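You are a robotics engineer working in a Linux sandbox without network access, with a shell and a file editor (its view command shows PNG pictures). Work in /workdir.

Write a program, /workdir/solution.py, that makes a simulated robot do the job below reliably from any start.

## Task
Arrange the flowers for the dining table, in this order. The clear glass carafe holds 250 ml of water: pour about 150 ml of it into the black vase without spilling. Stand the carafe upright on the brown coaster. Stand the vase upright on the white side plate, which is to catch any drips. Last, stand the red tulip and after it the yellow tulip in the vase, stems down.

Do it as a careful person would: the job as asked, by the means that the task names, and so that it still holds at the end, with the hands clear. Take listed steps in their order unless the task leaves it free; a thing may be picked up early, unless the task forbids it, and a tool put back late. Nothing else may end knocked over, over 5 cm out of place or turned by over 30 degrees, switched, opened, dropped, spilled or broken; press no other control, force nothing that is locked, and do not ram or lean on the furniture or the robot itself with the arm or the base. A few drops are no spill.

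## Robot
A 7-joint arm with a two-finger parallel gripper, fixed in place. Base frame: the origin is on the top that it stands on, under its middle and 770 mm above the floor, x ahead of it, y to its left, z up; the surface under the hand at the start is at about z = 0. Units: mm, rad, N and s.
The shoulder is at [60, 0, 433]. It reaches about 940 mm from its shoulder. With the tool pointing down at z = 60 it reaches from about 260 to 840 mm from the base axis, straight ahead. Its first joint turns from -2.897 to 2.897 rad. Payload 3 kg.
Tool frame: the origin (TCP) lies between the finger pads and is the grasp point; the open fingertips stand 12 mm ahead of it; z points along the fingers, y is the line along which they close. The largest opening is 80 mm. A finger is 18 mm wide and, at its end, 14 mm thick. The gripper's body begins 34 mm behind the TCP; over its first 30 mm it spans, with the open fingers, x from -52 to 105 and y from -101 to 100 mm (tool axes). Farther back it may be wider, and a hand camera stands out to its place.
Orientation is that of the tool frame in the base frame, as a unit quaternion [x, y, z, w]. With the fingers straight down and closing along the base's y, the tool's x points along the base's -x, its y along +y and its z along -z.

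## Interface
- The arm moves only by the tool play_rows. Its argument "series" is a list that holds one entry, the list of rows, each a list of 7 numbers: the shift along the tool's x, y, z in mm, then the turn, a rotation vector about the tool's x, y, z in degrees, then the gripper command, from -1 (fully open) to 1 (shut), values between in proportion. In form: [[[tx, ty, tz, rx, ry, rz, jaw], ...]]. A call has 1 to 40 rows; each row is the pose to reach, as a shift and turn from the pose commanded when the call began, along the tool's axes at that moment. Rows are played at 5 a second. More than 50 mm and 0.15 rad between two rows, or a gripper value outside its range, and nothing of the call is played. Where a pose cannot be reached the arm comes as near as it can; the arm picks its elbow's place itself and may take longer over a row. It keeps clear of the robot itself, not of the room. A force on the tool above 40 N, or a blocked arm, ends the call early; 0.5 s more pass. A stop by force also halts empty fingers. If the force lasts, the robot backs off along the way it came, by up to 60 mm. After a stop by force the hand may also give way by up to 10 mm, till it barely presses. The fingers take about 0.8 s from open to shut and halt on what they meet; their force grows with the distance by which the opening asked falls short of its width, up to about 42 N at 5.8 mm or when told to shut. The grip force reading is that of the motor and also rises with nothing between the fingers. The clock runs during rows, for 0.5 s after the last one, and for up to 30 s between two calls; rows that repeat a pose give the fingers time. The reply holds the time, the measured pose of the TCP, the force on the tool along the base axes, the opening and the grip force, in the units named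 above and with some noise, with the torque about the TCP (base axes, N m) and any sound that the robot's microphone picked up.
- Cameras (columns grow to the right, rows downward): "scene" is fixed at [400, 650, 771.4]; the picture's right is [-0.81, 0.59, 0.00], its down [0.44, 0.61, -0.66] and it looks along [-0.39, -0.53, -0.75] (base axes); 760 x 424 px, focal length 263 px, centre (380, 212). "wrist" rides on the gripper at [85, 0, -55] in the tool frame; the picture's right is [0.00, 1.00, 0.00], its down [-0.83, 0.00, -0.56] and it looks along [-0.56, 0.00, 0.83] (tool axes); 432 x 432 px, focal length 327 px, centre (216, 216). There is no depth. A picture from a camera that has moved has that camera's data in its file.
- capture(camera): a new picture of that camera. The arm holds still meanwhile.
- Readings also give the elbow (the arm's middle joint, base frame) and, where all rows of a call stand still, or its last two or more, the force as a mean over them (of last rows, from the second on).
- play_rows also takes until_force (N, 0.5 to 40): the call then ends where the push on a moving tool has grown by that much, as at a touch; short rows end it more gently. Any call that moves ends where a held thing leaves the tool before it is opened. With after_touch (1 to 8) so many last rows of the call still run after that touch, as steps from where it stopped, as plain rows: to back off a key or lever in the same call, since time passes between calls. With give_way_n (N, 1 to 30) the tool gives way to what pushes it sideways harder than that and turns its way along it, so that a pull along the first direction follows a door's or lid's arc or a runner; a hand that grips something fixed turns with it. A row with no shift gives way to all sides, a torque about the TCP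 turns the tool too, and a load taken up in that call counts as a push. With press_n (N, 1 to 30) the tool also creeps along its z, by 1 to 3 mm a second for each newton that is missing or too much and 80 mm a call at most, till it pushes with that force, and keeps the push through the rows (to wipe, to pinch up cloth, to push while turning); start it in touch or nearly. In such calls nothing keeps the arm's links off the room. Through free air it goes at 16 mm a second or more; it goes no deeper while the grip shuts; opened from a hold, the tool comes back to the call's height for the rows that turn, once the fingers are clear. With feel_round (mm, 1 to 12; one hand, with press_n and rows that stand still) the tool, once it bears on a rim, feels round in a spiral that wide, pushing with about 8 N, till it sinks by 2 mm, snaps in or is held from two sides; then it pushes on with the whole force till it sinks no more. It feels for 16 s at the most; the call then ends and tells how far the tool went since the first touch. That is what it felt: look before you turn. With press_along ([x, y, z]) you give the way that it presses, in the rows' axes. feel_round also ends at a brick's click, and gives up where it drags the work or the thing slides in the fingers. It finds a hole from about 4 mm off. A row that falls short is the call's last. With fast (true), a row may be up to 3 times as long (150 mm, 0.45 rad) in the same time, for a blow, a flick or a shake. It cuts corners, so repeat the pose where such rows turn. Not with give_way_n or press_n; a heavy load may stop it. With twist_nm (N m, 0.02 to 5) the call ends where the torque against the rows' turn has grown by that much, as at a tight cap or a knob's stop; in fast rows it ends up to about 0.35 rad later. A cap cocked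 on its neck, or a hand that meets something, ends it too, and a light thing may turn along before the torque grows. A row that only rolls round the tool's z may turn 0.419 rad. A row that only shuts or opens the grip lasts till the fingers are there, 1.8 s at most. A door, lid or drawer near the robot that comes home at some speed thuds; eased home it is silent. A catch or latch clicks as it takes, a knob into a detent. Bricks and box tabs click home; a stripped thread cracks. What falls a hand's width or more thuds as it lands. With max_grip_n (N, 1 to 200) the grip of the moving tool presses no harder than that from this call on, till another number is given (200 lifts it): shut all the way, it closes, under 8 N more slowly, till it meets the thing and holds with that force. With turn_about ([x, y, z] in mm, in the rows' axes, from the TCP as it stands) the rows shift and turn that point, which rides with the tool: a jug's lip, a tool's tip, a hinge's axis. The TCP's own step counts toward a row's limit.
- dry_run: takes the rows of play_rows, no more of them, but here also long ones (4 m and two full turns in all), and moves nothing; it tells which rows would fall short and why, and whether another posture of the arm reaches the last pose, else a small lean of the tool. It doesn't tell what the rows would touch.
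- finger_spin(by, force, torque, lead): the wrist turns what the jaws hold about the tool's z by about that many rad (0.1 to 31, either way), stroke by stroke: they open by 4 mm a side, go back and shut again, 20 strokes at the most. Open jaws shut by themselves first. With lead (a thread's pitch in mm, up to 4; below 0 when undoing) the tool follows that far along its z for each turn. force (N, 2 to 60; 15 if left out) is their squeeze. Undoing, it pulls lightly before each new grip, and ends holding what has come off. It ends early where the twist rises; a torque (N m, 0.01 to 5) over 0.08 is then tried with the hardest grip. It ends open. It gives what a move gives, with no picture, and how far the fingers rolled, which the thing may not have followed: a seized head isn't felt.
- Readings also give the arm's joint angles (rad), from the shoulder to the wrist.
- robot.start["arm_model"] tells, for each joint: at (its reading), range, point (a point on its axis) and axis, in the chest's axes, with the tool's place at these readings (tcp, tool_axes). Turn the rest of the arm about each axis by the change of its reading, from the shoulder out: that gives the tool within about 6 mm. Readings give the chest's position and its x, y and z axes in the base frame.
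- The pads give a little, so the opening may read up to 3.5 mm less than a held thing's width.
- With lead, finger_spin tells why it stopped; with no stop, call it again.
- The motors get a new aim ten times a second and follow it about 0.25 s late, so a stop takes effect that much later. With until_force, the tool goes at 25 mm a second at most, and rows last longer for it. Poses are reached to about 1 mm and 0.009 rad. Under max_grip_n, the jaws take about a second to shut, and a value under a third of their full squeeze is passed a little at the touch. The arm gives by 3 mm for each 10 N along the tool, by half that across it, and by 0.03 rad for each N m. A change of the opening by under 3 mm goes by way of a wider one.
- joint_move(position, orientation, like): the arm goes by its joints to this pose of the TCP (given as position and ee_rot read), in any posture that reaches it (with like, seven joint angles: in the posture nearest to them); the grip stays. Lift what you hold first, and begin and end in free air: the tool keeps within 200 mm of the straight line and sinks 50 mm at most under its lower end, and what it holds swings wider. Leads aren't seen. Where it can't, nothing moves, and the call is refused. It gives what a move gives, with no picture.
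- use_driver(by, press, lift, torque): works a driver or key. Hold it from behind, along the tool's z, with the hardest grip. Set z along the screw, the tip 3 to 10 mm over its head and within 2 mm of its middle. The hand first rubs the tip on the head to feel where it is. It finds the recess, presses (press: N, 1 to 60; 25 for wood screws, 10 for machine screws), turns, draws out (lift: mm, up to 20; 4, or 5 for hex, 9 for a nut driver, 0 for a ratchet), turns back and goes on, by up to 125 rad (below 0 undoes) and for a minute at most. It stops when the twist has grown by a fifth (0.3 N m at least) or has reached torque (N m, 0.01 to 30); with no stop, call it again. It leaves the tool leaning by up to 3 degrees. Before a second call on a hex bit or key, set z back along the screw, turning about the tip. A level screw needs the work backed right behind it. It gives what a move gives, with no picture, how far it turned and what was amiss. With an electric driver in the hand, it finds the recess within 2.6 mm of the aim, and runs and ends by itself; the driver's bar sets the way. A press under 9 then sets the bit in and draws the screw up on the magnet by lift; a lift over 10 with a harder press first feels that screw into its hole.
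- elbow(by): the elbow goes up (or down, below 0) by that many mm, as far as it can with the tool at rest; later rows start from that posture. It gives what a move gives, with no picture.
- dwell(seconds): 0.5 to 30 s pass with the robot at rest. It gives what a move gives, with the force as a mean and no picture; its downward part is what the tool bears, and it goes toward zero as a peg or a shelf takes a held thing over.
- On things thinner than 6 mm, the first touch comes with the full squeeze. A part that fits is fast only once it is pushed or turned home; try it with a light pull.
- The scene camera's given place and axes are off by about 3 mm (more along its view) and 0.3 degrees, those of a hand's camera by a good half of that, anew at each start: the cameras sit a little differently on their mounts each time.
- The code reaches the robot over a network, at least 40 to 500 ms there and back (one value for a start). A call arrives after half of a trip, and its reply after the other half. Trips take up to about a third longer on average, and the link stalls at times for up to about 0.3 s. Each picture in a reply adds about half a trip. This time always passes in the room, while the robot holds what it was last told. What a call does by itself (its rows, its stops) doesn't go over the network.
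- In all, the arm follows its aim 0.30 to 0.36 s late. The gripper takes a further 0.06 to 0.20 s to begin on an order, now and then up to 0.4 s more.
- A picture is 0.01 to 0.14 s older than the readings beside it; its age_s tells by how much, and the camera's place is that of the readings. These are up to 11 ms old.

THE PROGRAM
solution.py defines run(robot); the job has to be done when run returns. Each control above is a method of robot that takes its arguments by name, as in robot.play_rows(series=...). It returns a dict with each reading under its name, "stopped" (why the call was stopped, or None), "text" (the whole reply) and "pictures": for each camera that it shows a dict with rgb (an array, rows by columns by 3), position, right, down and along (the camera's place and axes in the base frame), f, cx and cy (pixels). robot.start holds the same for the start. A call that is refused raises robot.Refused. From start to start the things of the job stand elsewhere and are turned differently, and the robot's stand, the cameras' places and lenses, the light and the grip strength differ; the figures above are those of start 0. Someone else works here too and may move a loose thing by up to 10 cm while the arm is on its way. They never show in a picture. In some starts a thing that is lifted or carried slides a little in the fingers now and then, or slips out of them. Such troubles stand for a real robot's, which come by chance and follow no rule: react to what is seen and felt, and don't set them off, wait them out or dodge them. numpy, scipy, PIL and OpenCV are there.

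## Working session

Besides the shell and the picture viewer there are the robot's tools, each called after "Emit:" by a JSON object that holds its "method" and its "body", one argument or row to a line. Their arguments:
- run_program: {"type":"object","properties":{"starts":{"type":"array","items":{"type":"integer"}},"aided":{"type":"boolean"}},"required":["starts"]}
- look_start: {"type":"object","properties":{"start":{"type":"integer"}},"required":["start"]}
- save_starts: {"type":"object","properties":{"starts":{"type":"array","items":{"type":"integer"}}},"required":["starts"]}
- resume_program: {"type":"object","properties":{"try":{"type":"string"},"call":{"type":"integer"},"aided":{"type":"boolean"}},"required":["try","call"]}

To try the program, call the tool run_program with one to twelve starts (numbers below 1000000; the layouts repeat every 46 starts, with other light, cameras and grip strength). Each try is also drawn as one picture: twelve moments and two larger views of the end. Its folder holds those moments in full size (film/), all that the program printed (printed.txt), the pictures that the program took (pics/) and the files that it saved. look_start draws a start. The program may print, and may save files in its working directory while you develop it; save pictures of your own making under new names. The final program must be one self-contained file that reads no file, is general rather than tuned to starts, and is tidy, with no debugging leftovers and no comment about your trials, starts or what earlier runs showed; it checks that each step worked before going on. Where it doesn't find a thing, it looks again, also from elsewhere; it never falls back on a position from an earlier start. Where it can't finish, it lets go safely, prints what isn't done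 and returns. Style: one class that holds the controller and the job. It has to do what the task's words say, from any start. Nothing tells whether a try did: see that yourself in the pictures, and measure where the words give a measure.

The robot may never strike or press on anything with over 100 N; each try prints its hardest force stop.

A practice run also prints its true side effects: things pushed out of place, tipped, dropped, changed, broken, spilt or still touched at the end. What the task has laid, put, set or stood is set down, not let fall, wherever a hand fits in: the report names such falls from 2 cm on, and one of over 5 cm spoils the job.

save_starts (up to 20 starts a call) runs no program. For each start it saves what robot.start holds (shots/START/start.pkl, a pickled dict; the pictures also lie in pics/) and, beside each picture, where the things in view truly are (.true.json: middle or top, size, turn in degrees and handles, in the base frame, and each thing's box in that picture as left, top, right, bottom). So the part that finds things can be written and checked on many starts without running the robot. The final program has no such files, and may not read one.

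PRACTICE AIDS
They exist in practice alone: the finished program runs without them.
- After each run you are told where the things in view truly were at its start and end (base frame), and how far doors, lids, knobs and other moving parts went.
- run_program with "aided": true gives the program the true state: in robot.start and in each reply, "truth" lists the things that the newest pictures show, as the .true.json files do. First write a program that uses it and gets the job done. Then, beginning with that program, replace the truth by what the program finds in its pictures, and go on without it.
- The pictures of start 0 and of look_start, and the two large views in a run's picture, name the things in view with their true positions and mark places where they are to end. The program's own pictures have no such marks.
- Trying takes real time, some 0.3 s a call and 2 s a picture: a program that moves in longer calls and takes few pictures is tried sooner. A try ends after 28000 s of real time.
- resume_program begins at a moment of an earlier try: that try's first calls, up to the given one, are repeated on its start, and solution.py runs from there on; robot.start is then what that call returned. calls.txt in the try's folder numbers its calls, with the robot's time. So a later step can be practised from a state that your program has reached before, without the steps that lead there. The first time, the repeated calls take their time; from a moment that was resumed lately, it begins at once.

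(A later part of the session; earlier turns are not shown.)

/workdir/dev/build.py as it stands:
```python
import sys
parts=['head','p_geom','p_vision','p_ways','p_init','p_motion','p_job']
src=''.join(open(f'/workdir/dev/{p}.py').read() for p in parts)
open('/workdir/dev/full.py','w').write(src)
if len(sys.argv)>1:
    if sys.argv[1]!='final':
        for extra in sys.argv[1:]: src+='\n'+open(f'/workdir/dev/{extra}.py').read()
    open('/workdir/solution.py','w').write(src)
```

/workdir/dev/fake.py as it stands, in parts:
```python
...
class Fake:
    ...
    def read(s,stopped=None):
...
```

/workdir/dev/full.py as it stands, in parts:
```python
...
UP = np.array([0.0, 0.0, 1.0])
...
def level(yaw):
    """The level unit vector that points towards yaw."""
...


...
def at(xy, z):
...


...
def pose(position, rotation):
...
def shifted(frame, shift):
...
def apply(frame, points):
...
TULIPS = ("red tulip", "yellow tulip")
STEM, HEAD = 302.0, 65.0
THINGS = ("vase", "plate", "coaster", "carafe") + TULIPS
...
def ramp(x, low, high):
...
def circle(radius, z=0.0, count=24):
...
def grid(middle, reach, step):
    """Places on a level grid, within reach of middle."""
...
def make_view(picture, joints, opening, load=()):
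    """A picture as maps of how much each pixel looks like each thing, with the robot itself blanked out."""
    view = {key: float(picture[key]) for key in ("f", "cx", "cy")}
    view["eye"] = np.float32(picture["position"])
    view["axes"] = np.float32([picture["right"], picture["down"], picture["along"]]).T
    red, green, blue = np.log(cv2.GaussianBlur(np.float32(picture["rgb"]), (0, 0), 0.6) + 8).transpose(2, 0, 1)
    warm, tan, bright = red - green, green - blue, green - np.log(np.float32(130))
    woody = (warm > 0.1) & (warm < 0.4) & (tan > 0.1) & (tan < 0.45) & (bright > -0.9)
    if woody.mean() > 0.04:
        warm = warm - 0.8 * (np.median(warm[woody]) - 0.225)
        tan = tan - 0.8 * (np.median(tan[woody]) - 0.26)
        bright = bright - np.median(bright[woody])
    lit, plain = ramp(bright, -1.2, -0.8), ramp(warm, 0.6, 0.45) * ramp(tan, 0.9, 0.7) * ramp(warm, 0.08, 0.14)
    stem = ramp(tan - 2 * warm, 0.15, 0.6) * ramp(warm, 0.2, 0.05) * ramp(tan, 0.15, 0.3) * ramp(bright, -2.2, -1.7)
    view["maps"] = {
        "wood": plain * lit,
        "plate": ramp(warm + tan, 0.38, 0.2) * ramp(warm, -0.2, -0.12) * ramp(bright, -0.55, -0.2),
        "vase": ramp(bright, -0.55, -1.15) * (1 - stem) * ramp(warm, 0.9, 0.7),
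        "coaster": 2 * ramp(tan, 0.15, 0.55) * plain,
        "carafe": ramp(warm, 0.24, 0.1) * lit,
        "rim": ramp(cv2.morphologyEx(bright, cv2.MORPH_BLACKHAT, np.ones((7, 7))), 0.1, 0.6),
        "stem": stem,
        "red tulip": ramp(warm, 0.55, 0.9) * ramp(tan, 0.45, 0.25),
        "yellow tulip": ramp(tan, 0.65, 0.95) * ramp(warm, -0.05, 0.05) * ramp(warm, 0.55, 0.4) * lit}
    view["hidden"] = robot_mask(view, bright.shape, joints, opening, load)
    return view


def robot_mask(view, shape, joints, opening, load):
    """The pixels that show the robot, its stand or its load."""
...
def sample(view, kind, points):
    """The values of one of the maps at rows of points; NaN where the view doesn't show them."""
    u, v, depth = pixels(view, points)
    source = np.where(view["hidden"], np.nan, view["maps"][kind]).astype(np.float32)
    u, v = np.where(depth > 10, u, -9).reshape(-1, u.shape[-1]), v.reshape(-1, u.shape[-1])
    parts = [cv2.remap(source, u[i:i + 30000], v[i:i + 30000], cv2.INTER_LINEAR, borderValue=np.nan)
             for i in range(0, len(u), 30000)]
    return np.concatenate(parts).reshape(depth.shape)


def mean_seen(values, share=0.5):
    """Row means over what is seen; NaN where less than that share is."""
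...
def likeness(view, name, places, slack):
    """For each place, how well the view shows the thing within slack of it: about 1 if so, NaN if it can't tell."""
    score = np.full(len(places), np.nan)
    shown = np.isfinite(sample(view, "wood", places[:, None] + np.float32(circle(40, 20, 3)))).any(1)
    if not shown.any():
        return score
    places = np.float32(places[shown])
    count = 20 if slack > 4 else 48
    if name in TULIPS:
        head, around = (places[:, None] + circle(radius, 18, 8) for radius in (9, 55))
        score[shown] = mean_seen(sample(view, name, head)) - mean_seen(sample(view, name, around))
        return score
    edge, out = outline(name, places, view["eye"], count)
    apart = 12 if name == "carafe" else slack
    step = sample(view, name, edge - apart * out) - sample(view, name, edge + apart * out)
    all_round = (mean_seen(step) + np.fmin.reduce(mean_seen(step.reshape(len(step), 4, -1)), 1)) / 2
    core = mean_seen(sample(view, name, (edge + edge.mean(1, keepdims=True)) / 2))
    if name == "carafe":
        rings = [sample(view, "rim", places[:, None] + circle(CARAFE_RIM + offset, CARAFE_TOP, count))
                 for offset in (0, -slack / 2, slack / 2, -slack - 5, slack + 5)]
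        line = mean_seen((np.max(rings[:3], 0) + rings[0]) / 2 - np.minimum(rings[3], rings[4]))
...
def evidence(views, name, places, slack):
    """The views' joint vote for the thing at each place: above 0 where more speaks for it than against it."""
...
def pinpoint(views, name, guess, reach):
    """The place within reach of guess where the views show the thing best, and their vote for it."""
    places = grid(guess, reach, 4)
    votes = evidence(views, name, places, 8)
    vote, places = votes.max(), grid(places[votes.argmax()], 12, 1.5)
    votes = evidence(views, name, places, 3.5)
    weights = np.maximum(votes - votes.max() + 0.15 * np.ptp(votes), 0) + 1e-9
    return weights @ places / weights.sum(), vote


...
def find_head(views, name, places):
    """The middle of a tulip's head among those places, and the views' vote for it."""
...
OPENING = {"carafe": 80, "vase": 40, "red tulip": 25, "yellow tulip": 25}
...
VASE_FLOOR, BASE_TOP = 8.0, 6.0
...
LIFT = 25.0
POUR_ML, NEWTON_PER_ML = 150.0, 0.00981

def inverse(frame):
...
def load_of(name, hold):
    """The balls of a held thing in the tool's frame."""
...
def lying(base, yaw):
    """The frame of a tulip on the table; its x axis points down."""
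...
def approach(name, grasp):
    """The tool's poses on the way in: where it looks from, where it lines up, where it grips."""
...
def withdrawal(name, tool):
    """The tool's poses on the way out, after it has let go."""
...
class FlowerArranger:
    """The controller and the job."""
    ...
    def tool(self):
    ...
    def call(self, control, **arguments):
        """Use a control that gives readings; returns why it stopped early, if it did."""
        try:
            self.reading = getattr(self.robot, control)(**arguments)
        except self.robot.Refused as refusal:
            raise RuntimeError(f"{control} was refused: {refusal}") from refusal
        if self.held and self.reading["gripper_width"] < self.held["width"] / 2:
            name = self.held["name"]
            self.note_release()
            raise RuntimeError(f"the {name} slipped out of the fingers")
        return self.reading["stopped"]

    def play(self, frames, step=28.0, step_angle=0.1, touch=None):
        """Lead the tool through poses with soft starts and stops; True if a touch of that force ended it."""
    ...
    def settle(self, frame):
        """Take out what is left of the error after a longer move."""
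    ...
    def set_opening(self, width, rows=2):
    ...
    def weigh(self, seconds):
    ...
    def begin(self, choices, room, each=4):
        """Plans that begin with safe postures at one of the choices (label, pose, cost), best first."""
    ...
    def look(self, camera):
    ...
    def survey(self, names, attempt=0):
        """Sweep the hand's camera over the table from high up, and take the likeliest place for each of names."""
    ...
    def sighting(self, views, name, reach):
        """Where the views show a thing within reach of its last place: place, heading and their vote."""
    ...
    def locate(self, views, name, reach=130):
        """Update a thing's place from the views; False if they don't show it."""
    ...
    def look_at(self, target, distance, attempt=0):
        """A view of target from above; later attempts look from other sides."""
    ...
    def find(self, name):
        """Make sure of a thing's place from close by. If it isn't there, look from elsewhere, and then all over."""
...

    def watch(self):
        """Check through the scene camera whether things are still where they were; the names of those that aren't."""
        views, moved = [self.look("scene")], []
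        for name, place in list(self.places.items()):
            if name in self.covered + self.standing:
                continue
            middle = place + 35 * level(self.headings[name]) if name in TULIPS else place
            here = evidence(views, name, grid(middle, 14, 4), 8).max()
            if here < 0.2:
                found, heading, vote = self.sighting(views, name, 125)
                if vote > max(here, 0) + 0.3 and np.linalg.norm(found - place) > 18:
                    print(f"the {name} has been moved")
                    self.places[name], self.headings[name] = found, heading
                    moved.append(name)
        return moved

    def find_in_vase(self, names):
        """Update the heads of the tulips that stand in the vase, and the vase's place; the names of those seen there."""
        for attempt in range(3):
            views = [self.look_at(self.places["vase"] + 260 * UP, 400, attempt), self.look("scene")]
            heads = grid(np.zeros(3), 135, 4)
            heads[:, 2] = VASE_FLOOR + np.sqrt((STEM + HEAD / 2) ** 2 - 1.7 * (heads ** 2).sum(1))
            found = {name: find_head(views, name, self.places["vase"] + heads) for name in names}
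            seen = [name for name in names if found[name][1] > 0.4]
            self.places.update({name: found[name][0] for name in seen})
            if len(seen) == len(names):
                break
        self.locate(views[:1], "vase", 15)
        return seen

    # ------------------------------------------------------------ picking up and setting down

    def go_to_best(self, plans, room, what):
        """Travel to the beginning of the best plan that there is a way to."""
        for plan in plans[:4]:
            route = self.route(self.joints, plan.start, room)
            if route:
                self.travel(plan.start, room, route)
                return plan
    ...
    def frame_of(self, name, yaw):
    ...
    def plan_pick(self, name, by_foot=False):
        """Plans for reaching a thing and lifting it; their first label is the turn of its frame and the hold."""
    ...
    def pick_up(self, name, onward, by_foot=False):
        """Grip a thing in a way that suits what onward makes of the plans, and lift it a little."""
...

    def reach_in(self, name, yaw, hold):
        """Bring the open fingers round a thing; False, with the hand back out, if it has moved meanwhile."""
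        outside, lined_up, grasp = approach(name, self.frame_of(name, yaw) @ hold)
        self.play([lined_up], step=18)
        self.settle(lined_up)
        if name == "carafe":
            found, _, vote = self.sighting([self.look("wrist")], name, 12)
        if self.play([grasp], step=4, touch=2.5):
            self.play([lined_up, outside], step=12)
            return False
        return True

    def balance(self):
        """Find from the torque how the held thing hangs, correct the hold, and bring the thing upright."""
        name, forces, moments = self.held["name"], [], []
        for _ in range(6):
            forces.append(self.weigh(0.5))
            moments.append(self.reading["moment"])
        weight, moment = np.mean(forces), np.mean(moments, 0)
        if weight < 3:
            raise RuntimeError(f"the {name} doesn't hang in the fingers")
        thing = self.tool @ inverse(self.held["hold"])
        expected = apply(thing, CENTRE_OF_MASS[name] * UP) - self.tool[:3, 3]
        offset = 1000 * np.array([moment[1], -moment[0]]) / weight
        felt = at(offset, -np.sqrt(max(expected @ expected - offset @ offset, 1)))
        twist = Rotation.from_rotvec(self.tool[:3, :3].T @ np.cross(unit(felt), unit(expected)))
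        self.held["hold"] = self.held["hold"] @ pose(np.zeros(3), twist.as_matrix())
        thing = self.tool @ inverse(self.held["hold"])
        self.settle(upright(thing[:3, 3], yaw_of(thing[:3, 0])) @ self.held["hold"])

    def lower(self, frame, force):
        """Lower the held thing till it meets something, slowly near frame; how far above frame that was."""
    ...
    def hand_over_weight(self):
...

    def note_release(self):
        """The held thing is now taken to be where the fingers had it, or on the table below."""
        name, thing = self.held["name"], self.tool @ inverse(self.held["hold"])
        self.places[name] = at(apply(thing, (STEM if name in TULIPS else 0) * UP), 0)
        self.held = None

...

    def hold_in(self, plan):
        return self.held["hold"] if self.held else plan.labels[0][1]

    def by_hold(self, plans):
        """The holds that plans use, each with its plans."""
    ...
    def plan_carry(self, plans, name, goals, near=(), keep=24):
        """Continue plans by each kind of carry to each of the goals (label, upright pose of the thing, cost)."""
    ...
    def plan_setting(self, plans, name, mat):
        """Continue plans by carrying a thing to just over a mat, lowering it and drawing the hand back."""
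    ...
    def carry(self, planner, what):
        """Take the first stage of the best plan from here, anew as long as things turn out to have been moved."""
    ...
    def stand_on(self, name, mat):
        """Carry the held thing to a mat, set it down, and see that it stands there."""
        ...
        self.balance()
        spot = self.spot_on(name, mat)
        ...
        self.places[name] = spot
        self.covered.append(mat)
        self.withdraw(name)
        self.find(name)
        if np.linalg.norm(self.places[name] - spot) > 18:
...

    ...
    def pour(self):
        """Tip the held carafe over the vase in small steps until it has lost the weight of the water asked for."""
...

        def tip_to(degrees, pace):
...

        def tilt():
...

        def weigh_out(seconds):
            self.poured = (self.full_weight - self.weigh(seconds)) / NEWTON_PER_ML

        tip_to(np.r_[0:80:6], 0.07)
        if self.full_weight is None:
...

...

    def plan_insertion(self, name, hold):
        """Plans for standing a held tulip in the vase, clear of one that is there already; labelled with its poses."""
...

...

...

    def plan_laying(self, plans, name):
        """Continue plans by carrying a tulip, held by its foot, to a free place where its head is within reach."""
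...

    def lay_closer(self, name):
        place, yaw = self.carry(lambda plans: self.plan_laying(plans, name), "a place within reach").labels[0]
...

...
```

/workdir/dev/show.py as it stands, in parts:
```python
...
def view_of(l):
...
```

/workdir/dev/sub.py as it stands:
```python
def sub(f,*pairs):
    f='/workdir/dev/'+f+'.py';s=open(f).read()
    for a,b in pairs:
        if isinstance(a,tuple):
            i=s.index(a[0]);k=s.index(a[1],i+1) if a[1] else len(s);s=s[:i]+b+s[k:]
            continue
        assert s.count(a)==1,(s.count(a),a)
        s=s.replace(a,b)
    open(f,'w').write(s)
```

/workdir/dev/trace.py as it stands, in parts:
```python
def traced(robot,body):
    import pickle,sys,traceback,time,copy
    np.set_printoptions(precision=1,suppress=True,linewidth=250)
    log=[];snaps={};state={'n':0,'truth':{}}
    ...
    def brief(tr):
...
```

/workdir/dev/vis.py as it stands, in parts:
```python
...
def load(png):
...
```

```bash
cd /workdir && cat > dev/e1.py <<'E'
from sub import sub
sub('p_vision',
('''    view["hidden"] = robot_mask(view, bright.shape, joints, opening, load)
''','''    view["hidden"] = robot_mask(view, bright.shape, joints, opening, load)
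    for kind, values in view["maps"].items():
        values[view["hidden"] & ~((kind in TULIPS) & (values > 0.5))] = np.nan
'''),
('''    source = np.where(view["hidden"], np.nan, view["maps"][kind]).astype(np.float32)
''',''),
('cv2.remap(source, u','cv2.remap(view["maps"][kind], u'),
('''    stem = ramp(tan - 2''','''    stem = ramp(tan - 2'''),
('''    score = np.full(len(places), np.nan)
    shown =''','''    if name in TULIPS:
        head, around = (places[:, None] + circle(radius, 18, 8) for radius in (9, 55))
        return mean_seen(sample(view, name, head)) - np.nan_to_num(mean_seen(sample(view, name, around)))
    score = np.full(len(places), np.nan)
    shown ='''),
('''    if name in TULIPS:
        head, around = (places[:, None] + circle(radius, 18, 8) for radius in (9, 55))
        score[shown] = mean_seen(sample(view, name, head)) - mean_seen(sample(view, name, around))
        return score
''',''),
('grid(places[votes.argmax()], 12, 1.5)','grid(places[votes.argmax()], 28 if name == "carafe" else 12, 1.5)'),
)
sub('p_job',
(('    def watch(self):','    def find_in_vase'),'''    def watch(self, camera="scene", names=THINGS):
        """Check whether things are still where they were; the names of those that the camera shows elsewhere."""
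        views, moved = [self.look(camera)], []
        for name in names:
            if name not in self.places or name in self.covered + self.standing:
                continue
            place = self.places[name]
            middle = place + 35 * level(self.headings[name]) if name in TULIPS else place
            here = evidence(views, name, grid(middle, 14, 4), 8).max()
            if here < 0.2:
                found, heading, vote = self.sighting(views, name, 125)
                if vote > max(here, 0) + 0.3 and np.linalg.norm(found - place) > 18:
                    print(f"the {name} has been moved")
                    self.places[name], self.headings[name] = found, heading
                    moved.append(name)
        return moved

'''),
(('    def reach_in','    def balance'),'''    def reach_in(self, name, yaw, hold):
        """Bring the open fingers round a thing; False, with the hand back out, if it has moved meanwhile."""
        outside, lined_up, grasp = approach(name, self.frame_of(name, yaw) @ hold)
        self.play([lined_up], step=18)
        self.settle(lined_up)
        if (name == "carafe" and self.watch("wrist", [name])) or self.play([grasp], step=4, touch=2.5):
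            self.play([lined_up, outside], step=12)
            return False
        return True

'''),
('''        self.held["hold"] = self.held["hold"] @ pose(np.zeros(3), twist.as_matrix())
''','''        if twist.magnitude() > 0.04:
            self.held["hold"] = self.held["hold"] @ pose(np.zeros(3), twist.as_matrix())
'''),
(('    def note_release','    def hold_in'),'''    def release(self, place):
        """Open the fingers bit by bit, so that the thing settles between them, and draw the hand back."""
        name, width = self.held["name"], self.held["width"]
        self.held, self.places[name] = None, place
        for more in (4, 9):
            self.set_opening(width + more, 3)
        self.withdraw(name)

    def withdraw(self, name):
        self.set_opening(OPENING[name] + (15 if name in TULIPS else 0), 3)
        self.play(withdrawal(name, self.tool), step=14)

    def put_back(self):
        """Set the held thing down where it was picked up."""
        name, hold, frame = self.held["name"], self.held["hold"], self.held["from"]
        if name in TULIPS:
            room = self.room(load_of(name, hold))
            self.go_to_best(self.begin([(None, shifted(frame, 70 * UP) @ hold, 0)], room), room, "the table")
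            self.lay_down(at(apply(frame, STEM * UP), 0), self.headings[name])
        else:
            self.carry(lambda plans: self.plan_carry(plans, name, [(None, shifted(frame, 30 * UP), 0)]), "its old place")
            self.lower(frame @ hold, 3)
            self.hand_over_weight()
            self.release(frame[:3, 3])

    def lay_down(self, place, yaw):
        name = self.held["name"]
        self.play([approach(name, lying(place, yaw) @ self.held["hold"])[-1]], step=4, touch=2.5)
        self.headings[name] = yaw
        self.release(place)

'''),
('''        self.note_release()
        self.places[name] = spot
        self.covered.append(mat)
        self.withdraw(name)
''','''        self.covered.append(mat)
        self.release(spot)
'''),
(('        tip_to(np.r_[0:80:6], 0.07)','    def plan_insertion'),'''        def tip_back(end):
            tip_to(np.r_[min(tilt(), 86):end:-4, end], 0.06)

        try:
            tip_to(np.r_[0:80:6], 0.07)
            if self.full_weight is None:
                self.full_weight = self.weigh(20)
            if "vase" in self.watch():
                raise RuntimeError("the vase isn't under the lip any more")
            tip_to([82, 86], 0.03)
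            while self.poured < POUR_ML - 7 and tilt() < 108:
                before = tilt()
                tip_to([before + np.clip((POUR_ML - self.poured) / ML_PER_DEGREE / 2, 0.3, 2)], 0.01)
                self.weigh(3)
                weighed = weigh_out(3 if self.poured < 90 else 8)
                foreseen = self.poured + ML_PER_DEGREE * max(tilt() - before, 0)
                self.poured = (weighed + foreseen) / 2 if self.poured > 25 and abs(weighed - foreseen) < 25 else weighed
            tip_back(78)
            self.poured = weigh_out(20)
        finally:
            if self.held:
                tip_back(0)
        print(f"poured {self.poured:.0f} ml")
        if self.poured < POUR_ML - 20:
            raise RuntimeError("too little water has run out")

    def water_vase(self):
        if not self.held:
            for name in ("coaster", "vase", "carafe"):
                self.find(name)
            self.pick_up("carafe", self.plan_pour)
        self.pour()

    def move_to_mat(self, name, mat):
        if not self.held:
            self.find(mat)
            self.find(name)
            self.pick_up(name, lambda plans: self.plan_setting(plans, name, mat))
        self.stand_on(name, mat)

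'''),
('''            self.poured = (self.full_weight - self.weigh(seconds)) / NEWTON_PER_ML
''','''            return (self.full_weight - self.weigh(seconds)) / NEWTON_PER_ML
'''),
(('    def lay_closer',None),'''    def pick_tulip(self, name):
        """Pick a tulip up under its head; one that lies too far out for that is first fetched by its foot."""
        def insertable(plans):
            return [plan._replace(cost=plan.cost + best.cost) for hold, group in self.by_hold(plans)
                    for best in self.plan_insertion(name, hold)[:1] for plan in group]

        if not self.held:
            self.find(name)
            if not insertable(self.plan_pick(name)):
                self.pick_up(name, lambda plans: self.plan_laying(plans, name), by_foot=True)
        if self.held and self.held["by foot"]:
            self.lay_down(*self.carry(lambda plans: self.plan_laying(plans, name), "a place within reach").labels[0])
            self.find(name)
        if not self.held:
            self.pick_up(name, insertable)

    def insert(self, name):
        """Lower the held tulip into the vase till its foot is on the floor, and let go."""
        self.look("wrist")
        hold = self.held["hold"]
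        plan = self.go_to_best(self.plan_insertion(name, hold), self.room(load_of(name, hold)), "over the vase")
        over, inside, leaning = plan.labels[0] @ hold
        self.settle(over)
        self.look("wrist")
        if self.watch():
            raise RuntimeError("the way into the vase has changed")
        if self.play([inside, leaning], step=5, step_angle=0.03, touch=2.5) or abs(self.lower(shifted(leaning, -12 * UP), 2)) > 15:
            self.play([inside, over] if self.tool[2, 3] < inside[2, 3] else [over], step=12)
            raise RuntimeError(f"the {name} didn't reach the floor of the vase")
        self.standing.append(name)
        self.release(apply(plan.labels[0][-1], (STEM + HEAD / 2) * UP) + 30 * leaning[:3, 2])

    def put_in_vase(self, name):
        if self.held or (name in self.places and name not in self.standing) or not self.find_in_vase(name):
            self.pick_tulip(name)
            self.insert(name)
            if not self.find_in_vase(name):
                raise RuntimeError(f"the {name} can't be seen in the vase")

    def attempt(self, words, step, tries=4):
        for _ in range(tries):
            try:
                step()
                return True
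            except RuntimeError as trouble:
                print(f"trying to {words}: {trouble}")
        return False

    def run(self):
        steps = [("find the things", lambda: self.survey(THINGS)),
                 (f"pour {POUR_ML:.0f} ml of water into the vase", self.water_vase),
                 ("stand the carafe on the coaster", lambda: self.move_to_mat("carafe", "coaster")),
                 ("stand the vase on the plate", lambda: self.move_to_mat("vase", "plate"))]
        steps += [(f"stand the {name} in the vase", lambda name=name: self.put_in_vase(name)) for name in TULIPS]
        while steps and self.attempt(*steps[0]):
            steps.pop(0)
        if self.held:
            self.attempt(f"put the {self.held['name']} back", self.put_back, 1)
        print("not done: " + "; ".join(words for words, _ in steps) if steps else "all done")


def run(robot):
    FlowerArranger(robot).run()
'''),
(('    def find_in_vase','    # ------------------------------------------------------------ picking'),'''    def find_in_vase(self, name):
        """Whether a tulip stands in the vase; also notes where the heads of all that do are, and the vase."""
        heads = grid(np.zeros(3), 150, 4)
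        heads[:, 2] = VASE_FLOOR + np.sqrt((STEM + HEAD / 2) ** 2 - 1.7 * (heads ** 2).sum(1))
        for attempt in range(3):
            views = [self.look_at(self.places["vase"] + 260 * UP, 400, attempt), self.look("scene")]
            self.locate(views[:1], "vase", 15)
            found = {tulip: find_head(views, tulip, self.places["vase"] + heads) for tulip in {name, *self.standing}}
            seen = {tulip: place for tulip, (place, vote) in found.items() if vote > 0.4}
            self.places.update(seen)
            if name in seen:
                self.standing = list(found)
                return True
        if name in self.standing:
            self.standing.remove(name)
            del self.places[name]
        return False

'''),
)
sub('p_motion',
('''            name = self.held["name"]
            self.note_release()
            raise''','''            name, below = self.held["name"], (self.tool @ inverse(self.held["hold"]))[:3, 3]
            self.held = None
            if name not in TULIPS:
                self.places[name] = at(below, 0)
            raise'''))
sub('p_ways',("POUR_ML, NEWTON_PER_ML = 150.0, 0.00981","POUR_ML, NEWTON_PER_ML, ML_PER_DEGREE = 150.0, 0.00981, 24.0"))
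E
cd dev && python3 e1.py && cd .. && python3 dev/build.py trace && python3 - <<'E'
import sys,pickle;sys.path.insert(0,'dev')
from show import *
L=pickle.load(open('runs/010_start1/log.pkl','rb'))
print([(k,l['tag']) for k,l in enumerate(L) if k>30])
heads = grid(np.zeros(3), 150, 4)
heads[:, 2] = VASE_FLOOR + np.sqrt((STEM + HEAD / 2) ** 2 - 1.7 * (heads ** 2).sum(1))
for k in (32,34,36):
    vs=[view_of(L[k]),view_of(L[k+1])]
    print(vs[0]['maps']['wood'].dtype,[v.dtype for v in vs[0]['maps'].values()][-3:],find_head(vs,'red tulip',np.array([47,306,6])+heads),find_head(vs,'yellow tulip',np.array([47,306,6])+heads)[1])
print([t for t in L[32]['truth'] if t['name']=='tulip'][:1])
for k in (11,13,14):print(pinpoint([view_of(L[k])],'carafe',np.array([523.1,347.4,0]),130))
E
```

```text
[(31, 'put_in_vase'), (32, 'put_in_vase/find_in_vase/look_at'), (33, 'put_in_vase/find_in_vase'), (34, 'put_in_vase/find_in_vase/look_at'), (35, 'put_in_vase/find_in_vase'), (36, 'put_in_vase/find_in_vase/look_at'), (37, 'put_in_vase/find_in_vase')]
float32 [dtype('float32'), dtype('float32'), dtype('float32')] (array([ 89.92104051, 226.5947185 , 326.49897993]), np.float64(1.5)) 0.0
float32 [dtype('float32'), dtype('float32'), dtype('float32')] (array([ 94.08229843, 228.6966897 , 326.43577573]), np.float64(1.5)) 0.0
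float32 [dtype('float32'), dtype('float32'), dtype('float32')] (array([ 90.40238623, 227.9624127 , 326.85061128]), np.float64(1.5)) 0.0
[{'name': 'tulip', 'centre': [60.0, 288.0, 183.0], 'size': [36.0, 49.0, 362.0], 'yaw': -7.0, 'tilt': 24, 'foot_top_z': [5.0, 361.0]}]
(array([523.4325693 , 348.93113078,   0.        ]), np.float64(0.41141666412353517))
(array([523.09997559, 349.35501577,   0.        ]), np.float64(0.44052548408508296))
(array([522.20406507, 351.0058495 ,   0.        ]), np.float64(0.4690727658836209))
```

```bash
cd /workdir && cat > dev/e1.py <<'E'
from sub import sub
sub('p_job',
('''        for attempt in range(3):
            views = [self.look_at(self.places["vase"] + 260 * UP, 400, attempt), self.look("scene")]
            self.locate(views[:1], "vase", 15)
''','''        views = []
        for attempt in range(3):
            views += [self.look_at(self.places["vase"] + 260 * UP, 400, attempt), self.look("scene")][:1 if attempt else 2]
            self.locate(views[:1], "vase", 15)
'''),
('if vote > 0.4}','if vote > 0.9}'))
sub('p_job',('''            views += [self.look_at(self.places["vase"] + 260 * UP, 400, attempt), self.look("scene")][:1 if attempt else 2]
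            self.locate(views[:1], "vase", 15)
''','''            views.append(self.look_at(self.places["vase"] + 260 * UP, 400, attempt))
            if not attempt:
                self.locate(views, "vase", 15)
                views.append(self.look("scene"))
'''))
E
cd dev && python3 e1.py && cd .. && python3 dev/build.py trace && cat > dev/brief.py <<'E'
import sys,glob,re
for d in sorted(sum((glob.glob(f'runs/{a}*') for a in sys.argv[1:]),[])):
    L=open(d+'/printed.txt').read().splitlines()
    print('==',d,[l for l in L if l.startswith('#')][-1][:12],[l for l in L if re.match(r'#\d+ t',l)][-1].split()[1])
    last=''
    for l in L:
        if l.startswith('#'):
            last=l.split()[0]
            if ('stopped' in l and 'as much as was asked' not in l) or 'heard' in l or 'sound' in l:print('   ',l[:230])
        elif not l.startswith('  LOC') or 'False' in l:print('  ',last,l[:170])
E
```

```text
(no output)
```

Emit:
{"method": "run_program", "body": {
  "starts": [0,2,3,4],
  "aided": true
}}

```text
start 0: the program ran to its end; ended at 436 s after 203 calls; force stops 0; side effects: none; picture: runs/012_start0/film.png
truly, at the start (base frame, mm): carafe middle [447.0, 385.0, 125.0], turned 135.0 degrees; vase middle [342.0, 187.0, 100.0], turned -123.0 degrees; coaster middle [46.0, 342.0, 3.0], turned -127.0 degrees; side plate top [235.0, -100.0, 6.0], turned 51.0 degrees; tulip middle [665.0, 156.0, 8.0], turned -45.0 degrees; tulip middle [744.0, 78.0, 9.0], turned -45.0 degrees
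truly, at the end (base frame, mm): carafe middle [46.0, 342.0, 131.0], turned -149.0 degrees; vase middle [236.0, -99.0, 106.0], turned 81.0 degrees; coaster middle [46.0, 342.0, 3.0], turned -127.0 degrees; tulip middle [219.0, -112.0, 184.0], turned -74.0 degrees; tulip middle [211.0, -89.0, 187.0], turned -178.0 degrees
F[0.  0.3 0.1] M[-1. -2. -1.] w39.5  
#180 t393 pick_tulip/pick_up/set_opening p[843.1 152.7 177.2] F[-0.1 -0.1  0. ] M[-1.  3.  2.] w24.9  
#181 PIC35 scene pick_tulip/pick_up/watch
#182 PIC36 wrist put_in_vase/pick_tulip/pick_up
  LOC yellow tulip True [838.2 151.4   0. ] 39
#183 t396 pick_up/reach_in/play p[822.5 139.   59.3] F[-0.4 -0.5 -1.1] M[ 0. -3. -1.] w24.9  
#184 t400 pick_up/reach_in/play p[824.5 141.   15.4] F[0.1 0.4 0.2] M[-1.  4.  3.] w24.9  
#185 t401 pick_tulip/pick_up/set_opening p[825.4 141.5  15.6] F[-0.  -0.2  0.2] M[ 2. -3.  1.] w5.8   tulip2(743,80,9 t88)
#186 t403 pick_tulip/pick_up/play p[825.6 141.8  40.5] F[-0.7  0.4 -0.4] M[-2.  1.  1.] w5.8   tulip2(743,80,34 t88)
#187 PIC37 wrist attempt/put_in_vase/insert
#188 t406 insert/go_to_best/travel p[667.8 -51.5 202.8] F[-1.  -0.1 -0.5] M[ 0. -1.  4.] w5.8   tulip2(608,23,242 t116)
#189 t409 insert/go_to_best/travel p[ 415.4 -132.5  419.2] F[-0.2 -0.2 -0.6] M[-5.  1.  1.] w5.8   tulip2(467,-52,381 t72)
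#190 t411 insert/go_to_best/travel p[235.9 -90.6 520.2] F[-0.5  0.   0.6] M[ 1.  0. -5.] w5.8   tulip2(231,-94,418 t0)
#191 PIC38 wrist attempt/put_in_vase/insert
#192 PIC39 scene put_in_vase/insert/watch
#193 t417 put_in_vase/insert/play p[236.3 -89.  415. ] F[-0.5 -0.8 -0.5] M[-2. -3. -1.] w5.8   tulip2(232,-93,312 t1) side plate(235,-100,10 t0)
#194 t422 put_in_vase/insert/play p[216.  -72.  311.1] F[-0.4 -0.6 -0.6] M[ 0. -2. -1.] w5.9   tulip1(218,-111,184 t24) tulip2(218,-80,208 t5)
#195 t423 insert/lower/play p[218.3 -72.2 308.9] F[1.1 0.2 0.4] M[ 1. -1.  1.] w5.9   tulip2(221,-80,206 t5)
#196 t426 insert/lower/play p[218.6 -71.8 297.2] F[0.3 0.5 0.9] M[ 0.  2. -1.] w5.9 stopped in row 10: the force on the tool changed by as much as was asked; the commanded pose now lies on the r  tulip2(221,-79,194 t5)
#197 t427 insert/release/set_opening p[218.6 -71.8 297.1] F[ 0.  -0.2  0.3] M[ 3. -2. -1.] w9.7   tulip1(219,-112,184 t24) tulip2(211,-89,187 t19)
#198 t429 insert/release/set_opening p[218.6 -71.8 297.1] F[-0.1 -0.1  0. ] M[-1.  4.  2.] w14.7  
#199 t430 release/withdraw/set_opening p[218.6 -71.8 297.1] F[-0.2 -0.  -0.1] M[0. 2. 2.] w39.7  
#200 t434 release/withdraw/play p[ 310.4 -124.3  350.4] F[ 0.  -0.2 -1.1] M[1. 0. 3.] w39.7  
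#201 t436 look_at/go_to_best/travel p[ 294.7 -135.1  567.1] F[-0.1 -0.5 -0.4] M[ 0. -3.  1.] w39.7  
#202 PIC40 wrist put_in_vase/find_in_vase/look_at
  LOC vase True [ 234.8 -100.1    6. ] 0
#203 PIC41 scene attempt/put_in_vase/find_in_vase
all done

start 2: the program ran to its end; ended at 86 s after 50 calls; force stops 0; side effects: none; picture: runs/012_start2/film.png
truly, at the start (base frame, mm): carafe middle [304.0, 136.0, 125.0], turned 45.0 degrees; vase middle [443.0, 25.0, 100.0], turned -168.0 degrees; coaster middle [370.0, -388.0, 3.0], turned -117.0 degrees; side plate top [687.0, -206.0, 6.0], turned 165.0 degrees; tulip middle [480.0, 241.0, 8.0], turned 45.0 degrees; tulip middle [559.0, 319.0, 9.0], turned 45.0 degrees
truly, at the end (base frame, mm): carafe middle [304.0, 136.0, 125.0], turned 45.0 degrees; vase middle [443.0, 25.0, 100.0], turned -168.0 degrees; coaster middle [370.0, -388.0, 3.0], turned -117.0 degrees; side plate top [687.0, -206.0, 6.0], turned 165.0 degrees; tulip middle [480.0, 241.0, 8.0], turned 45.0 degrees; tulip middle [559.0, 319.0, 9.0], turned 45.0 degrees; potted succulent middle [907.0, -422.0, 112.0], turned 52.0 degrees
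at/go_to_best/travel p[441.1  41.2 379.3] F[-0.1 -0.1 -0.6] M[ 3. -2.  1.] w80.1  
#29 PIC13 wrist water_vase/find/look_at
  LOC vase True [442.7  24.2   0. ] 0
#30 t49 look_at/go_to_best/travel p[723.5 -63.6 436.3] F[-0.1  0.8 -0.1] M[ 1.  2. -1.] w80.1  
#31 t52 look_at/go_to_best/travel p[ 839.6 -392.1  411.7] F[-0.4 -0.5  0.2] M[-5.  0. -1.] w80.1  
#32 PIC14 wrist water_vase/find/look_at
  LOC carafe True [ 891.4 -416.9    0. ] 0
trying to pour 150 ml of water into the vase: the arm can't reach the carafe
#33 t55 look_at/go_to_best/travel p[ 638.4 -426.9  371.9] F[ 0.5  0.6 -0.6] M[-1. -2. -1.] w80.1  
#34 t57 look_at/go_to_best/travel p[ 363.9 -384.5  316.5] F[ 0.4 -0.4  0.6] M[ 1.  2. -2.] w80.1  
#35 PIC15 wrist water_vase/find/look_at
  LOC coaster True [ 369.2 -390.3    0. ] 0
#36 t60 look_at/go_to_best/travel p[ 480.3 -145.7  334.5] F[-0.1  0.3  0.1] M[-1. -3.  1.] w80.1  
#37 t63 look_at/go_to_best/travel p[441.7  40.3 379.6] F[-1.1 -0.1  0.4] M[3. 0. 4.] w80.1  
#38 PIC16 wrist water_vase/find/look_at
  LOC vase True [442.7  24.2   0. ] 0
#39 t66 look_at/go_to_best/travel p[723.9 -63.1 435.5] F[-0.5  0.8  0.3] M[-1. -1.  0.] w80.1  
#40 t68 look_at/go_to_best/travel p[ 839.5 -391.2  411.8] F[-0.2 -0.4  0.2] M[ 2.  4. -1.] w80.1  
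#41 PIC17 wrist water_vase/find/look_at
  LOC carafe True [ 891.7 -417.2    0. ] 0
trying to pour 150 ml of water into the vase: the arm can't reach the carafe
#42 t71 look_at/go_to_best/travel p[ 637.6 -427.9  372.7] F[0.2 0.2 0.2] M[-1. -5.  1.] w80.1  
#43 t74 look_at/go_to_best/travel p[ 363.9 -384.   316.2] F[-0.8  1.2 -0.5] M[ 0.  0. -1.] w80.1  
#44 PIC18 wrist water_vase/find/look_at
  LOC coaster True [ 369.1 -390.7    0. ] 0
#45 t77 look_at/go_to_best/travel p[ 480.  -145.3  332.7] F[-0.3  0.7 -0.1] M[-3.  1.  0.] w80.1  
#46 t80 look_at/go_to_best/travel p[441.7  40.7 379.8] F[0.2 0.6 0. ] M[-2.  5.  0.] w80.1  
#47 PIC19 wrist water_vase/find/look_at
  LOC vase True [443.3  24.2   0. ] 0
#48 t82 look_at/go_to_best/travel p[723.4 -66.1 431. ] F[ 0.3 -0.2  0.1] M[ 2.  0. -1.] w80.1  
#49 t85 look_at/go_to_best/travel p[ 839.8 -391.5  412. ] F[0.  0.  0.6] M[ 0. -2. -1.] w80.1  
#50 PIC20 wrist water_vase/find/look_at
  LOC carafe True [ 891.4 -416.7    0. ] 0
trying to pour 150 ml of water into the vase: the arm can't reach the carafe
not done: pour 150 ml of water into the vase; stand the carafe on the coaster; stand the vase on the plate; stand the red tulip in the vase; stand the yellow tulip in the vase

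start 3: the program ran to its end; ended at 443 s after 196 calls; force stops 0; side effects: none; picture: runs/012_start3/film.png
truly, at the start (base frame, mm): carafe middle [353.0, 144.0, 125.0], turned 78.0 degrees; vase middle [223.0, 355.0, 100.0], turned 11.0 degrees; coaster middle [547.0, 12.0, 3.0], turned -27.0 degrees; side plate top [481.0, 437.0, 6.0], turned -178.0 degrees; tulip middle [169.0, 510.0, 8.0], turned 90.0 degrees; tulip middle [169.0, 621.0, 9.0], turned 90.0 degrees
truly, at the end (base frame, mm): carafe middle [548.0, 5.0, 131.0], turned 81.0 degrees; vase middle [483.0, 436.0, 106.0], turned -36.0 degrees; coaster middle [547.0, 13.0, 3.0], turned -27.0 degrees; tulip middle [467.0, 450.0, 183.0], turned -176.0 degrees; tulip middle [494.0, 462.0, 195.0], turned 68.0 degrees
_tulip/pick_up/set_opening p[ 69.2 634.4 181. ] F[ 0.2  0.3 -0. ] M[-3.  1.  2.] w24.9  
#173 PIC35 scene pick_tulip/pick_up/watch
#174 PIC36 wrist put_in_vase/pick_tulip/pick_up
  LOC yellow tulip True [ 50.2 635.9   0. ] 174
#175 t398 pick_up/reach_in/play p[ 79.6 633.5  60. ] F[-0.2 -0.8 -0.5] M[2. 2. 1.] w24.9  
#176 t401 pick_up/reach_in/play p[ 65.5 633.8  18.1] F[ 0.3  0.3 -0.8] M[-1.  1. -1.] w24.9  
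#177 t403 pick_tulip/pick_up/set_opening p[ 65.6 633.8  18.1] F[-0.1  0.1  0. ] M[2. 2. 3.] w5.6   tulip2(169,618,9 t88)
#178 t405 pick_tulip/pick_up/play p[ 66.9 634.6  42.4] F[-0.6 -0.2  0. ] M[-1.  1. -3.] w5.6   tulip2(170,619,33 t88)
#179 PIC37 wrist attempt/put_in_vase/insert tulip2(170,620,33 t88)
#180 t408 insert/go_to_best/travel p[245.6 699.6 279.1] F[ 1.   0.4 -0.7] M[1. 0. 1.] w5.6   tulip2(330,650,242 t73)
#181 t410 insert/go_to_best/travel p[400.1 655.5 578.5] F[0.7 0.3 0.3] M[1. 1. 0.] w5.6   tulip2(458,618,500 t46)
#182 t412 insert/go_to_best/travel p[492.6 439.2 519.9] F[-0.5 -0.6  0.3] M[-3.  2.  2.] w5.6   tulip2(487,445,416 t0)
#183 PIC38 wrist attempt/put_in_vase/insert tulip2(486,446,416 t0)
#184 PIC39 scene put_in_vase/insert/watch
#185 t420 put_in_vase/insert/play p[494.  440.5 416.3] F[0.  0.1 0.2] M[-2. -3.  3.] w5.6   tulip2(488,446,312 t0)
#186 t425 put_in_vase/insert/play p[498.9 464.7 310.4] F[ 0.1 -0.7  0.3] M[ 0.  2. -1.] w5.6   tulip2(494,462,206 t5)
#187 t426 insert/lower/play p[499.2 464.6 308.4] F[-0.7  0.5  0.3] M[-5.  1. -2.] w5.6   tulip2(494,462,204 t5)
#188 t429 insert/lower/play p[499.6 464.  298.4] F[-0.2  0.4  1.4] M[-1.  1.  1.] w5.6 stopped in row 9: the force on the tool changed by as much as was asked; the commanded pose now lies on the ro  tulip2(494,461,195 t5)
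#189 t430 insert/release/set_opening p[499.7 463.9 298.3] F[ 0.2 -0.1  0. ] M[ 3. -3. -1.] w10.0   tulip2(494,462,195 t5)
#190 t432 insert/release/set_opening p[499.7 463.9 298.3] F[-0.1  0.  -0.1] M[-1.  1. -2.] w15.0  
#191 t434 release/withdraw/set_opening p[499.7 463.9 298.2] F[ 0.1  0.  -0. ] M[ 0.  1. -2.] w39.8  
#192 t438 release/withdraw/play p[500.5 360.2 330.6] F[ 0.4 -0.5 -0.5] M[-2.  1.  1.] w39.8  
#193 t440 look_at/go_to_best/travel p[488.5 418.3 442.6] F[ 0.2 -0.3  0.6] M[0. 1. 2.] w39.8  
#194 t442 look_at/go_to_best/travel p[533.3 387.6 566.5] F[ 0.  -0.1  0.1] M[-3. -1.  1.] w39.8  
#195 PIC40 wrist put_in_vase/find_in_vase/look_at
  LOC vase True [482.  436.8   6. ] 0
#196 PIC41 scene attempt/put_in_vase/find_in_vase
all done

start 4: the program ran to its end; ended at 313 s after 149 calls; force stops 0; side effects: none; picture: runs/012_start4/film.png
truly, at the start (base frame, mm): carafe middle [530.0, 532.0, 125.0], turned -27.0 degrees; vase middle [520.0, -107.0, 100.0], turned -127.0 degrees; coaster middle [295.0, 302.0, 3.0], turned 153.0 degrees; side plate top [293.0, 18.0, 6.0], turned -139.0 degrees; tulip middle [807.0, 85.0, 8.0], turned -45.0 degrees; tulip middle [885.0, 7.0, 9.0], turned -45.0 degrees
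truly, at the end (base frame, mm): carafe middle [293.0, 304.0, 131.0], turned -52.0 degrees; vase middle [292.0, 14.0, 106.0], turned -112.0 degrees; coaster middle [295.0, 302.0, 3.0], turned 153.0 degrees; tulip middle [807.0, 85.0, 8.0], turned -45.0 degrees; tulip middle [885.0, 7.0, 9.0], turned -45.0 degrees
: the force on the tool changed by as much as was asked; the commanded pose now lies on the ro  vase(292,15,106 t1)
#130 t289 stand_on/hand_over_weight/weigh p[319.6 -12.1 194.2] F[ 0.1 -0.  -9.3] M[-26. -29.   2.] w8.3   vase(292,15,107 t1)
#131 t291 stand_on/hand_over_weight/play p[320.5 -11.8 193.6] F[ 0.  -1.3 -3.3] M[-23. -21.   2.] w8.2   vase(292,15,106 t0)
#132 t292 stand_on/hand_over_weight/weigh p[320.4 -11.8 193.6] F[-0.2 -1.6 -3.7] M[-18. -19.   2.] w8.2  
#133 t293 stand_on/hand_over_weight/play p[320.5 -12.6 193.2] F[-1.2 -1.2 -0.3] M[-10. -28.   4.] w8.2   vase(293,15,106 t0)
#134 t295 stand_on/hand_over_weight/weigh p[320.5 -12.6 193.2] F[-0.8 -1.6 -0.1] M[-13. -29.  -4.] w8.2  
#135 t296 stand_on/release/set_opening p[320.5 -12.  193.4] F[ 0.1  0.1 -1.4] M[2. 1. 0.] w12.0   vase(292,14,106 t0)
#136 t298 stand_on/release/set_opening p[320.4 -12.  193.4] F[ 0.3 -0.2 -0.1] M[-3.  1.  0.] w17.0  
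#137 t300 release/withdraw/set_opening p[320.4 -12.  193.3] F[0.1 0.1 0.2] M[-2.  0. -1.] w40.2  
#138 t302 release/withdraw/play p[337.5  -7.3 286.1] F[-1.1 -0.9 -0.4] M[ 1. -2.  0.] w40.2  
#139 t304 look_at/go_to_best/travel p[332.7  -3.8 381.3] F[-0.5 -0.3 -0.4] M[-1.  0. -3.] w40.2  
#140 PIC25 wrist stand_on/find/look_at
  LOC vase True [290.6  18.8   6. ] 0
#141 t307 look_at/go_to_best/travel p[635.7  11.5 346.7] F[-0.3 -0.5  0.3] M[-3.  0.  2.] w40.2  
#142 t309 look_at/go_to_best/travel p[835.  149.3 311.1] F[-0.6 -0.5 -0.3] M[ 1. -3. -1.] w40.2  
#143 PIC26 wrist pick_tulip/find/look_at
  LOC red tulip True [906.  156.8   0. ] 40
trying to stand the red tulip in the vase: the arm can't reach the red tulip
#144 t310 look_at/go_to_best/travel p[837.6 144.7 310.9] F[ 0.2 -0.5 -0.3] M[1. 2. 2.] w40.2  
#145 PIC27 wrist pick_tulip/find/look_at
  LOC red tulip True [906.1 156.6   0. ] 40
trying to stand the red tulip in the vase: the arm can't reach the red tulip
#146 t312 look_at/go_to_best/travel p[837.6 144.8 311. ] F[ 0.  -0.1  0.3] M[0. 3. 1.] w40.2  
#147 PIC28 wrist pick_tulip/find/look_at
  LOC red tulip True [905.8 156.7   0. ] 40
trying to stand the red tulip in the vase: the arm can't reach the red tulip
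#148 t313 look_at/go_to_best/travel p[837.6 144.8 311. ] F[-0.2 -0.4  0.2] M[ 5. -1.  2.] w40.2  
#149 PIC29 wrist pick_tulip/find/look_at
  LOC red tulip True [905.8 156.7   0. ] 40
trying to stand the red tulip in the vase: the arm can't reach the red tulip
not done: stand the red tulip in the vase; stand the yellow tulip in the vase
```

```bash
cd /workdir; python3 dev/brief.py 012; python3 - <<'E'
s=open('dev/trace.py').read()
s=s.replace("    np.set_printoptions","    import builtins\n    out=open('trace.txt','w')\n    def print(*a):builtins.print(*a,file=out,flush=True)\n    def both(*a):print(*a);builtins.print(*a)\n    globals()['print']=both\n    np.set_printoptions",1)
open('dev/trace.py','w').write(s)
s=open('dev/brief.py').read()
s=s.replace("printed.txt","trace.txt")
open('dev/brief.py','w').write(s)
E
for d in runs/012*; do cp $d/printed.txt $d/trace.txt; done; grep -h poured runs/012*/printed.txt
```

```text
== runs/012_start0 #203 PIC41 s t436
   #72 poured 154 ml
   #203 all done
== runs/012_start2 #50 PIC20 wr t85
   #18   LOC carafe False [ 748.2 -223.8    0. ] 0
   #23 trying to pour 150 ml of water into the vase: the arm can't reach the carafe
   #32 trying to pour 150 ml of water into the vase: the arm can't reach the carafe
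   #41 trying to pour 150 ml of water into the vase: the arm can't reach the carafe
   #50 trying to pour 150 ml of water into the vase: the arm can't reach the carafe
   #50 not done: pour 150 ml of water into the vase; stand the carafe on the coaster; stand the vase on the plate; stand the red tulip in the vase; stand the yellow tulip in the
== runs/012_start3 #196 PIC41 s t442
   #75 poured 150 ml
   #196 all done
== runs/012_start4 #149 PIC29 w t313
   #77 poured 148 ml
   #143 trying to stand the red tulip in the vase: the arm can't reach the red tulip
   #145 trying to stand the red tulip in the vase: the arm can't reach the red tulip
   #147 trying to stand the red tulip in the vase: the arm can't reach the red tulip
   #149 trying to stand the red tulip in the vase: the arm can't reach the red tulip
   #149 not done: stand the red tulip in the vase; stand the yellow tulip in the vase
poured 154 ml
poured 150 ml
poured 148 ml
```

View /workdir/runs/012_start3/film.png

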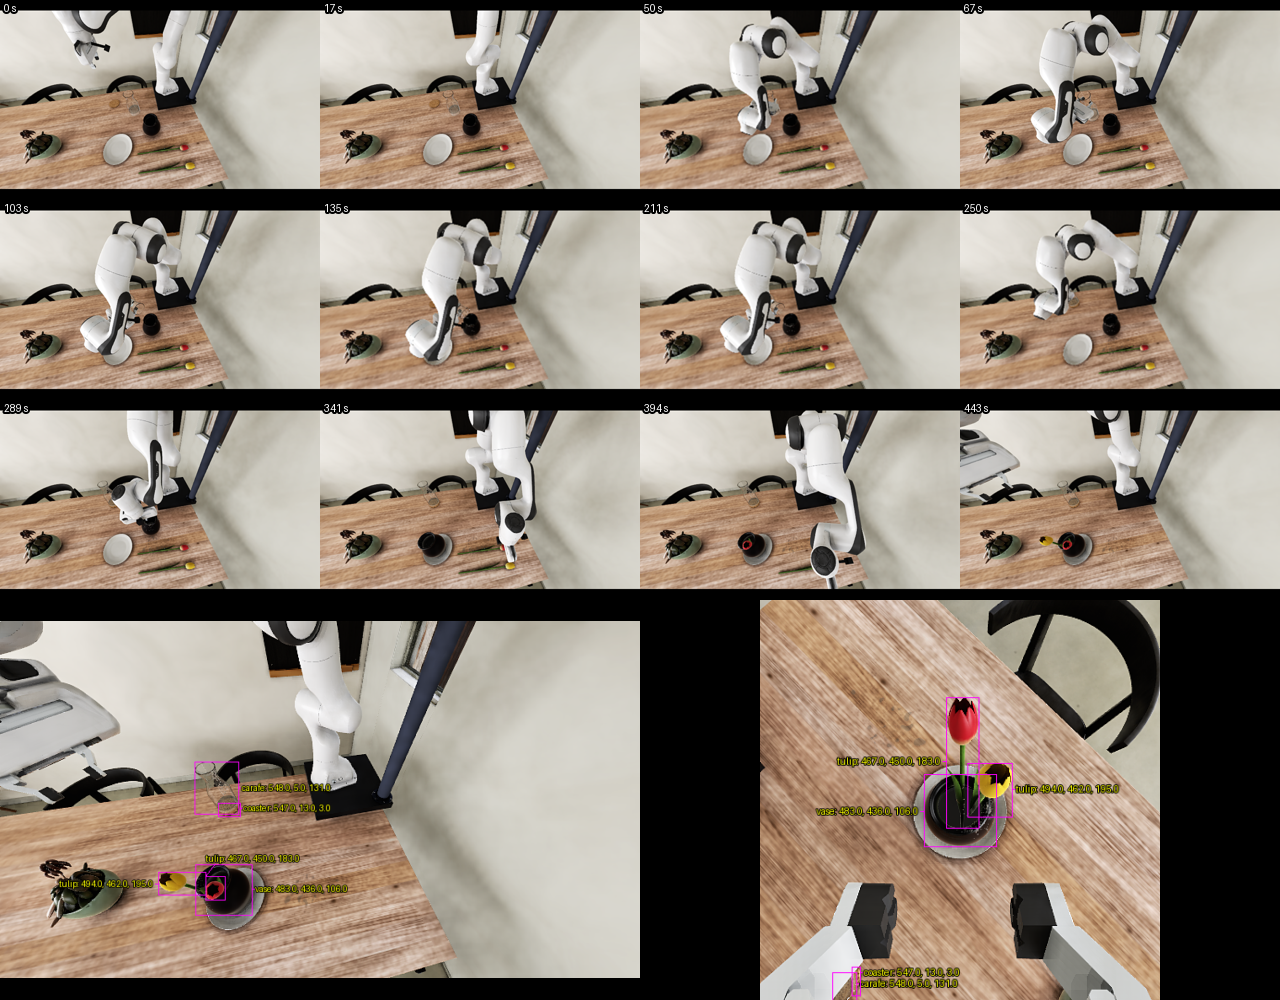

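```bash
cd /workdir && cat > dev/t1.py <<'E'
import sys,pickle;sys.path.insert(0,'dev')
from show import *
L=pickle.load(open('runs/012_start2/log.pkl','rb'))
true=np.array([304,136,0.])
vs=[view_of(l) for l in L[:12]]
for p in (true,[748.2,-223.8,0],[891.4,-416.9,0]):
    g=grid(np.array(p),10,2)
    print([round(float(np.nanmax(np.r_[-9,likeness(v,'carafe',g,8)])),2) for v in vs], evidence(vs[:7],'carafe',g,8).max().round(2))
print([l['tag'][-20:] for l in L[7:12]])
E
python3 dev/t1.py; python3 dev/show.py 012_start2 3 0.9 2 3 1 0 14 9
```

```text
[0.54, 0.55, 0.8, 0.67, 0.46, -9.0, 0.55, -9.0, 0.32, -9.0, -9.0, -9.0] 1.27
[-9.0, 0.75, -9.0, 0.02, 0.02, -9.0, 0.75, -9.0, -9.0, 0.04, 0.03, 0.03] 0.76
[-9.0, 0.11, -9.0, -9.0, 0.31, -9.0, 0.11, -9.0, -9.0, 0.11, 0.62, 0.66] -0.11
['er_vase/find/look_at', 'er_vase/find/look_at', 'er_vase/find/look_at', 'er_vase/find/look_at', 'er_vase/find/look_at']
```

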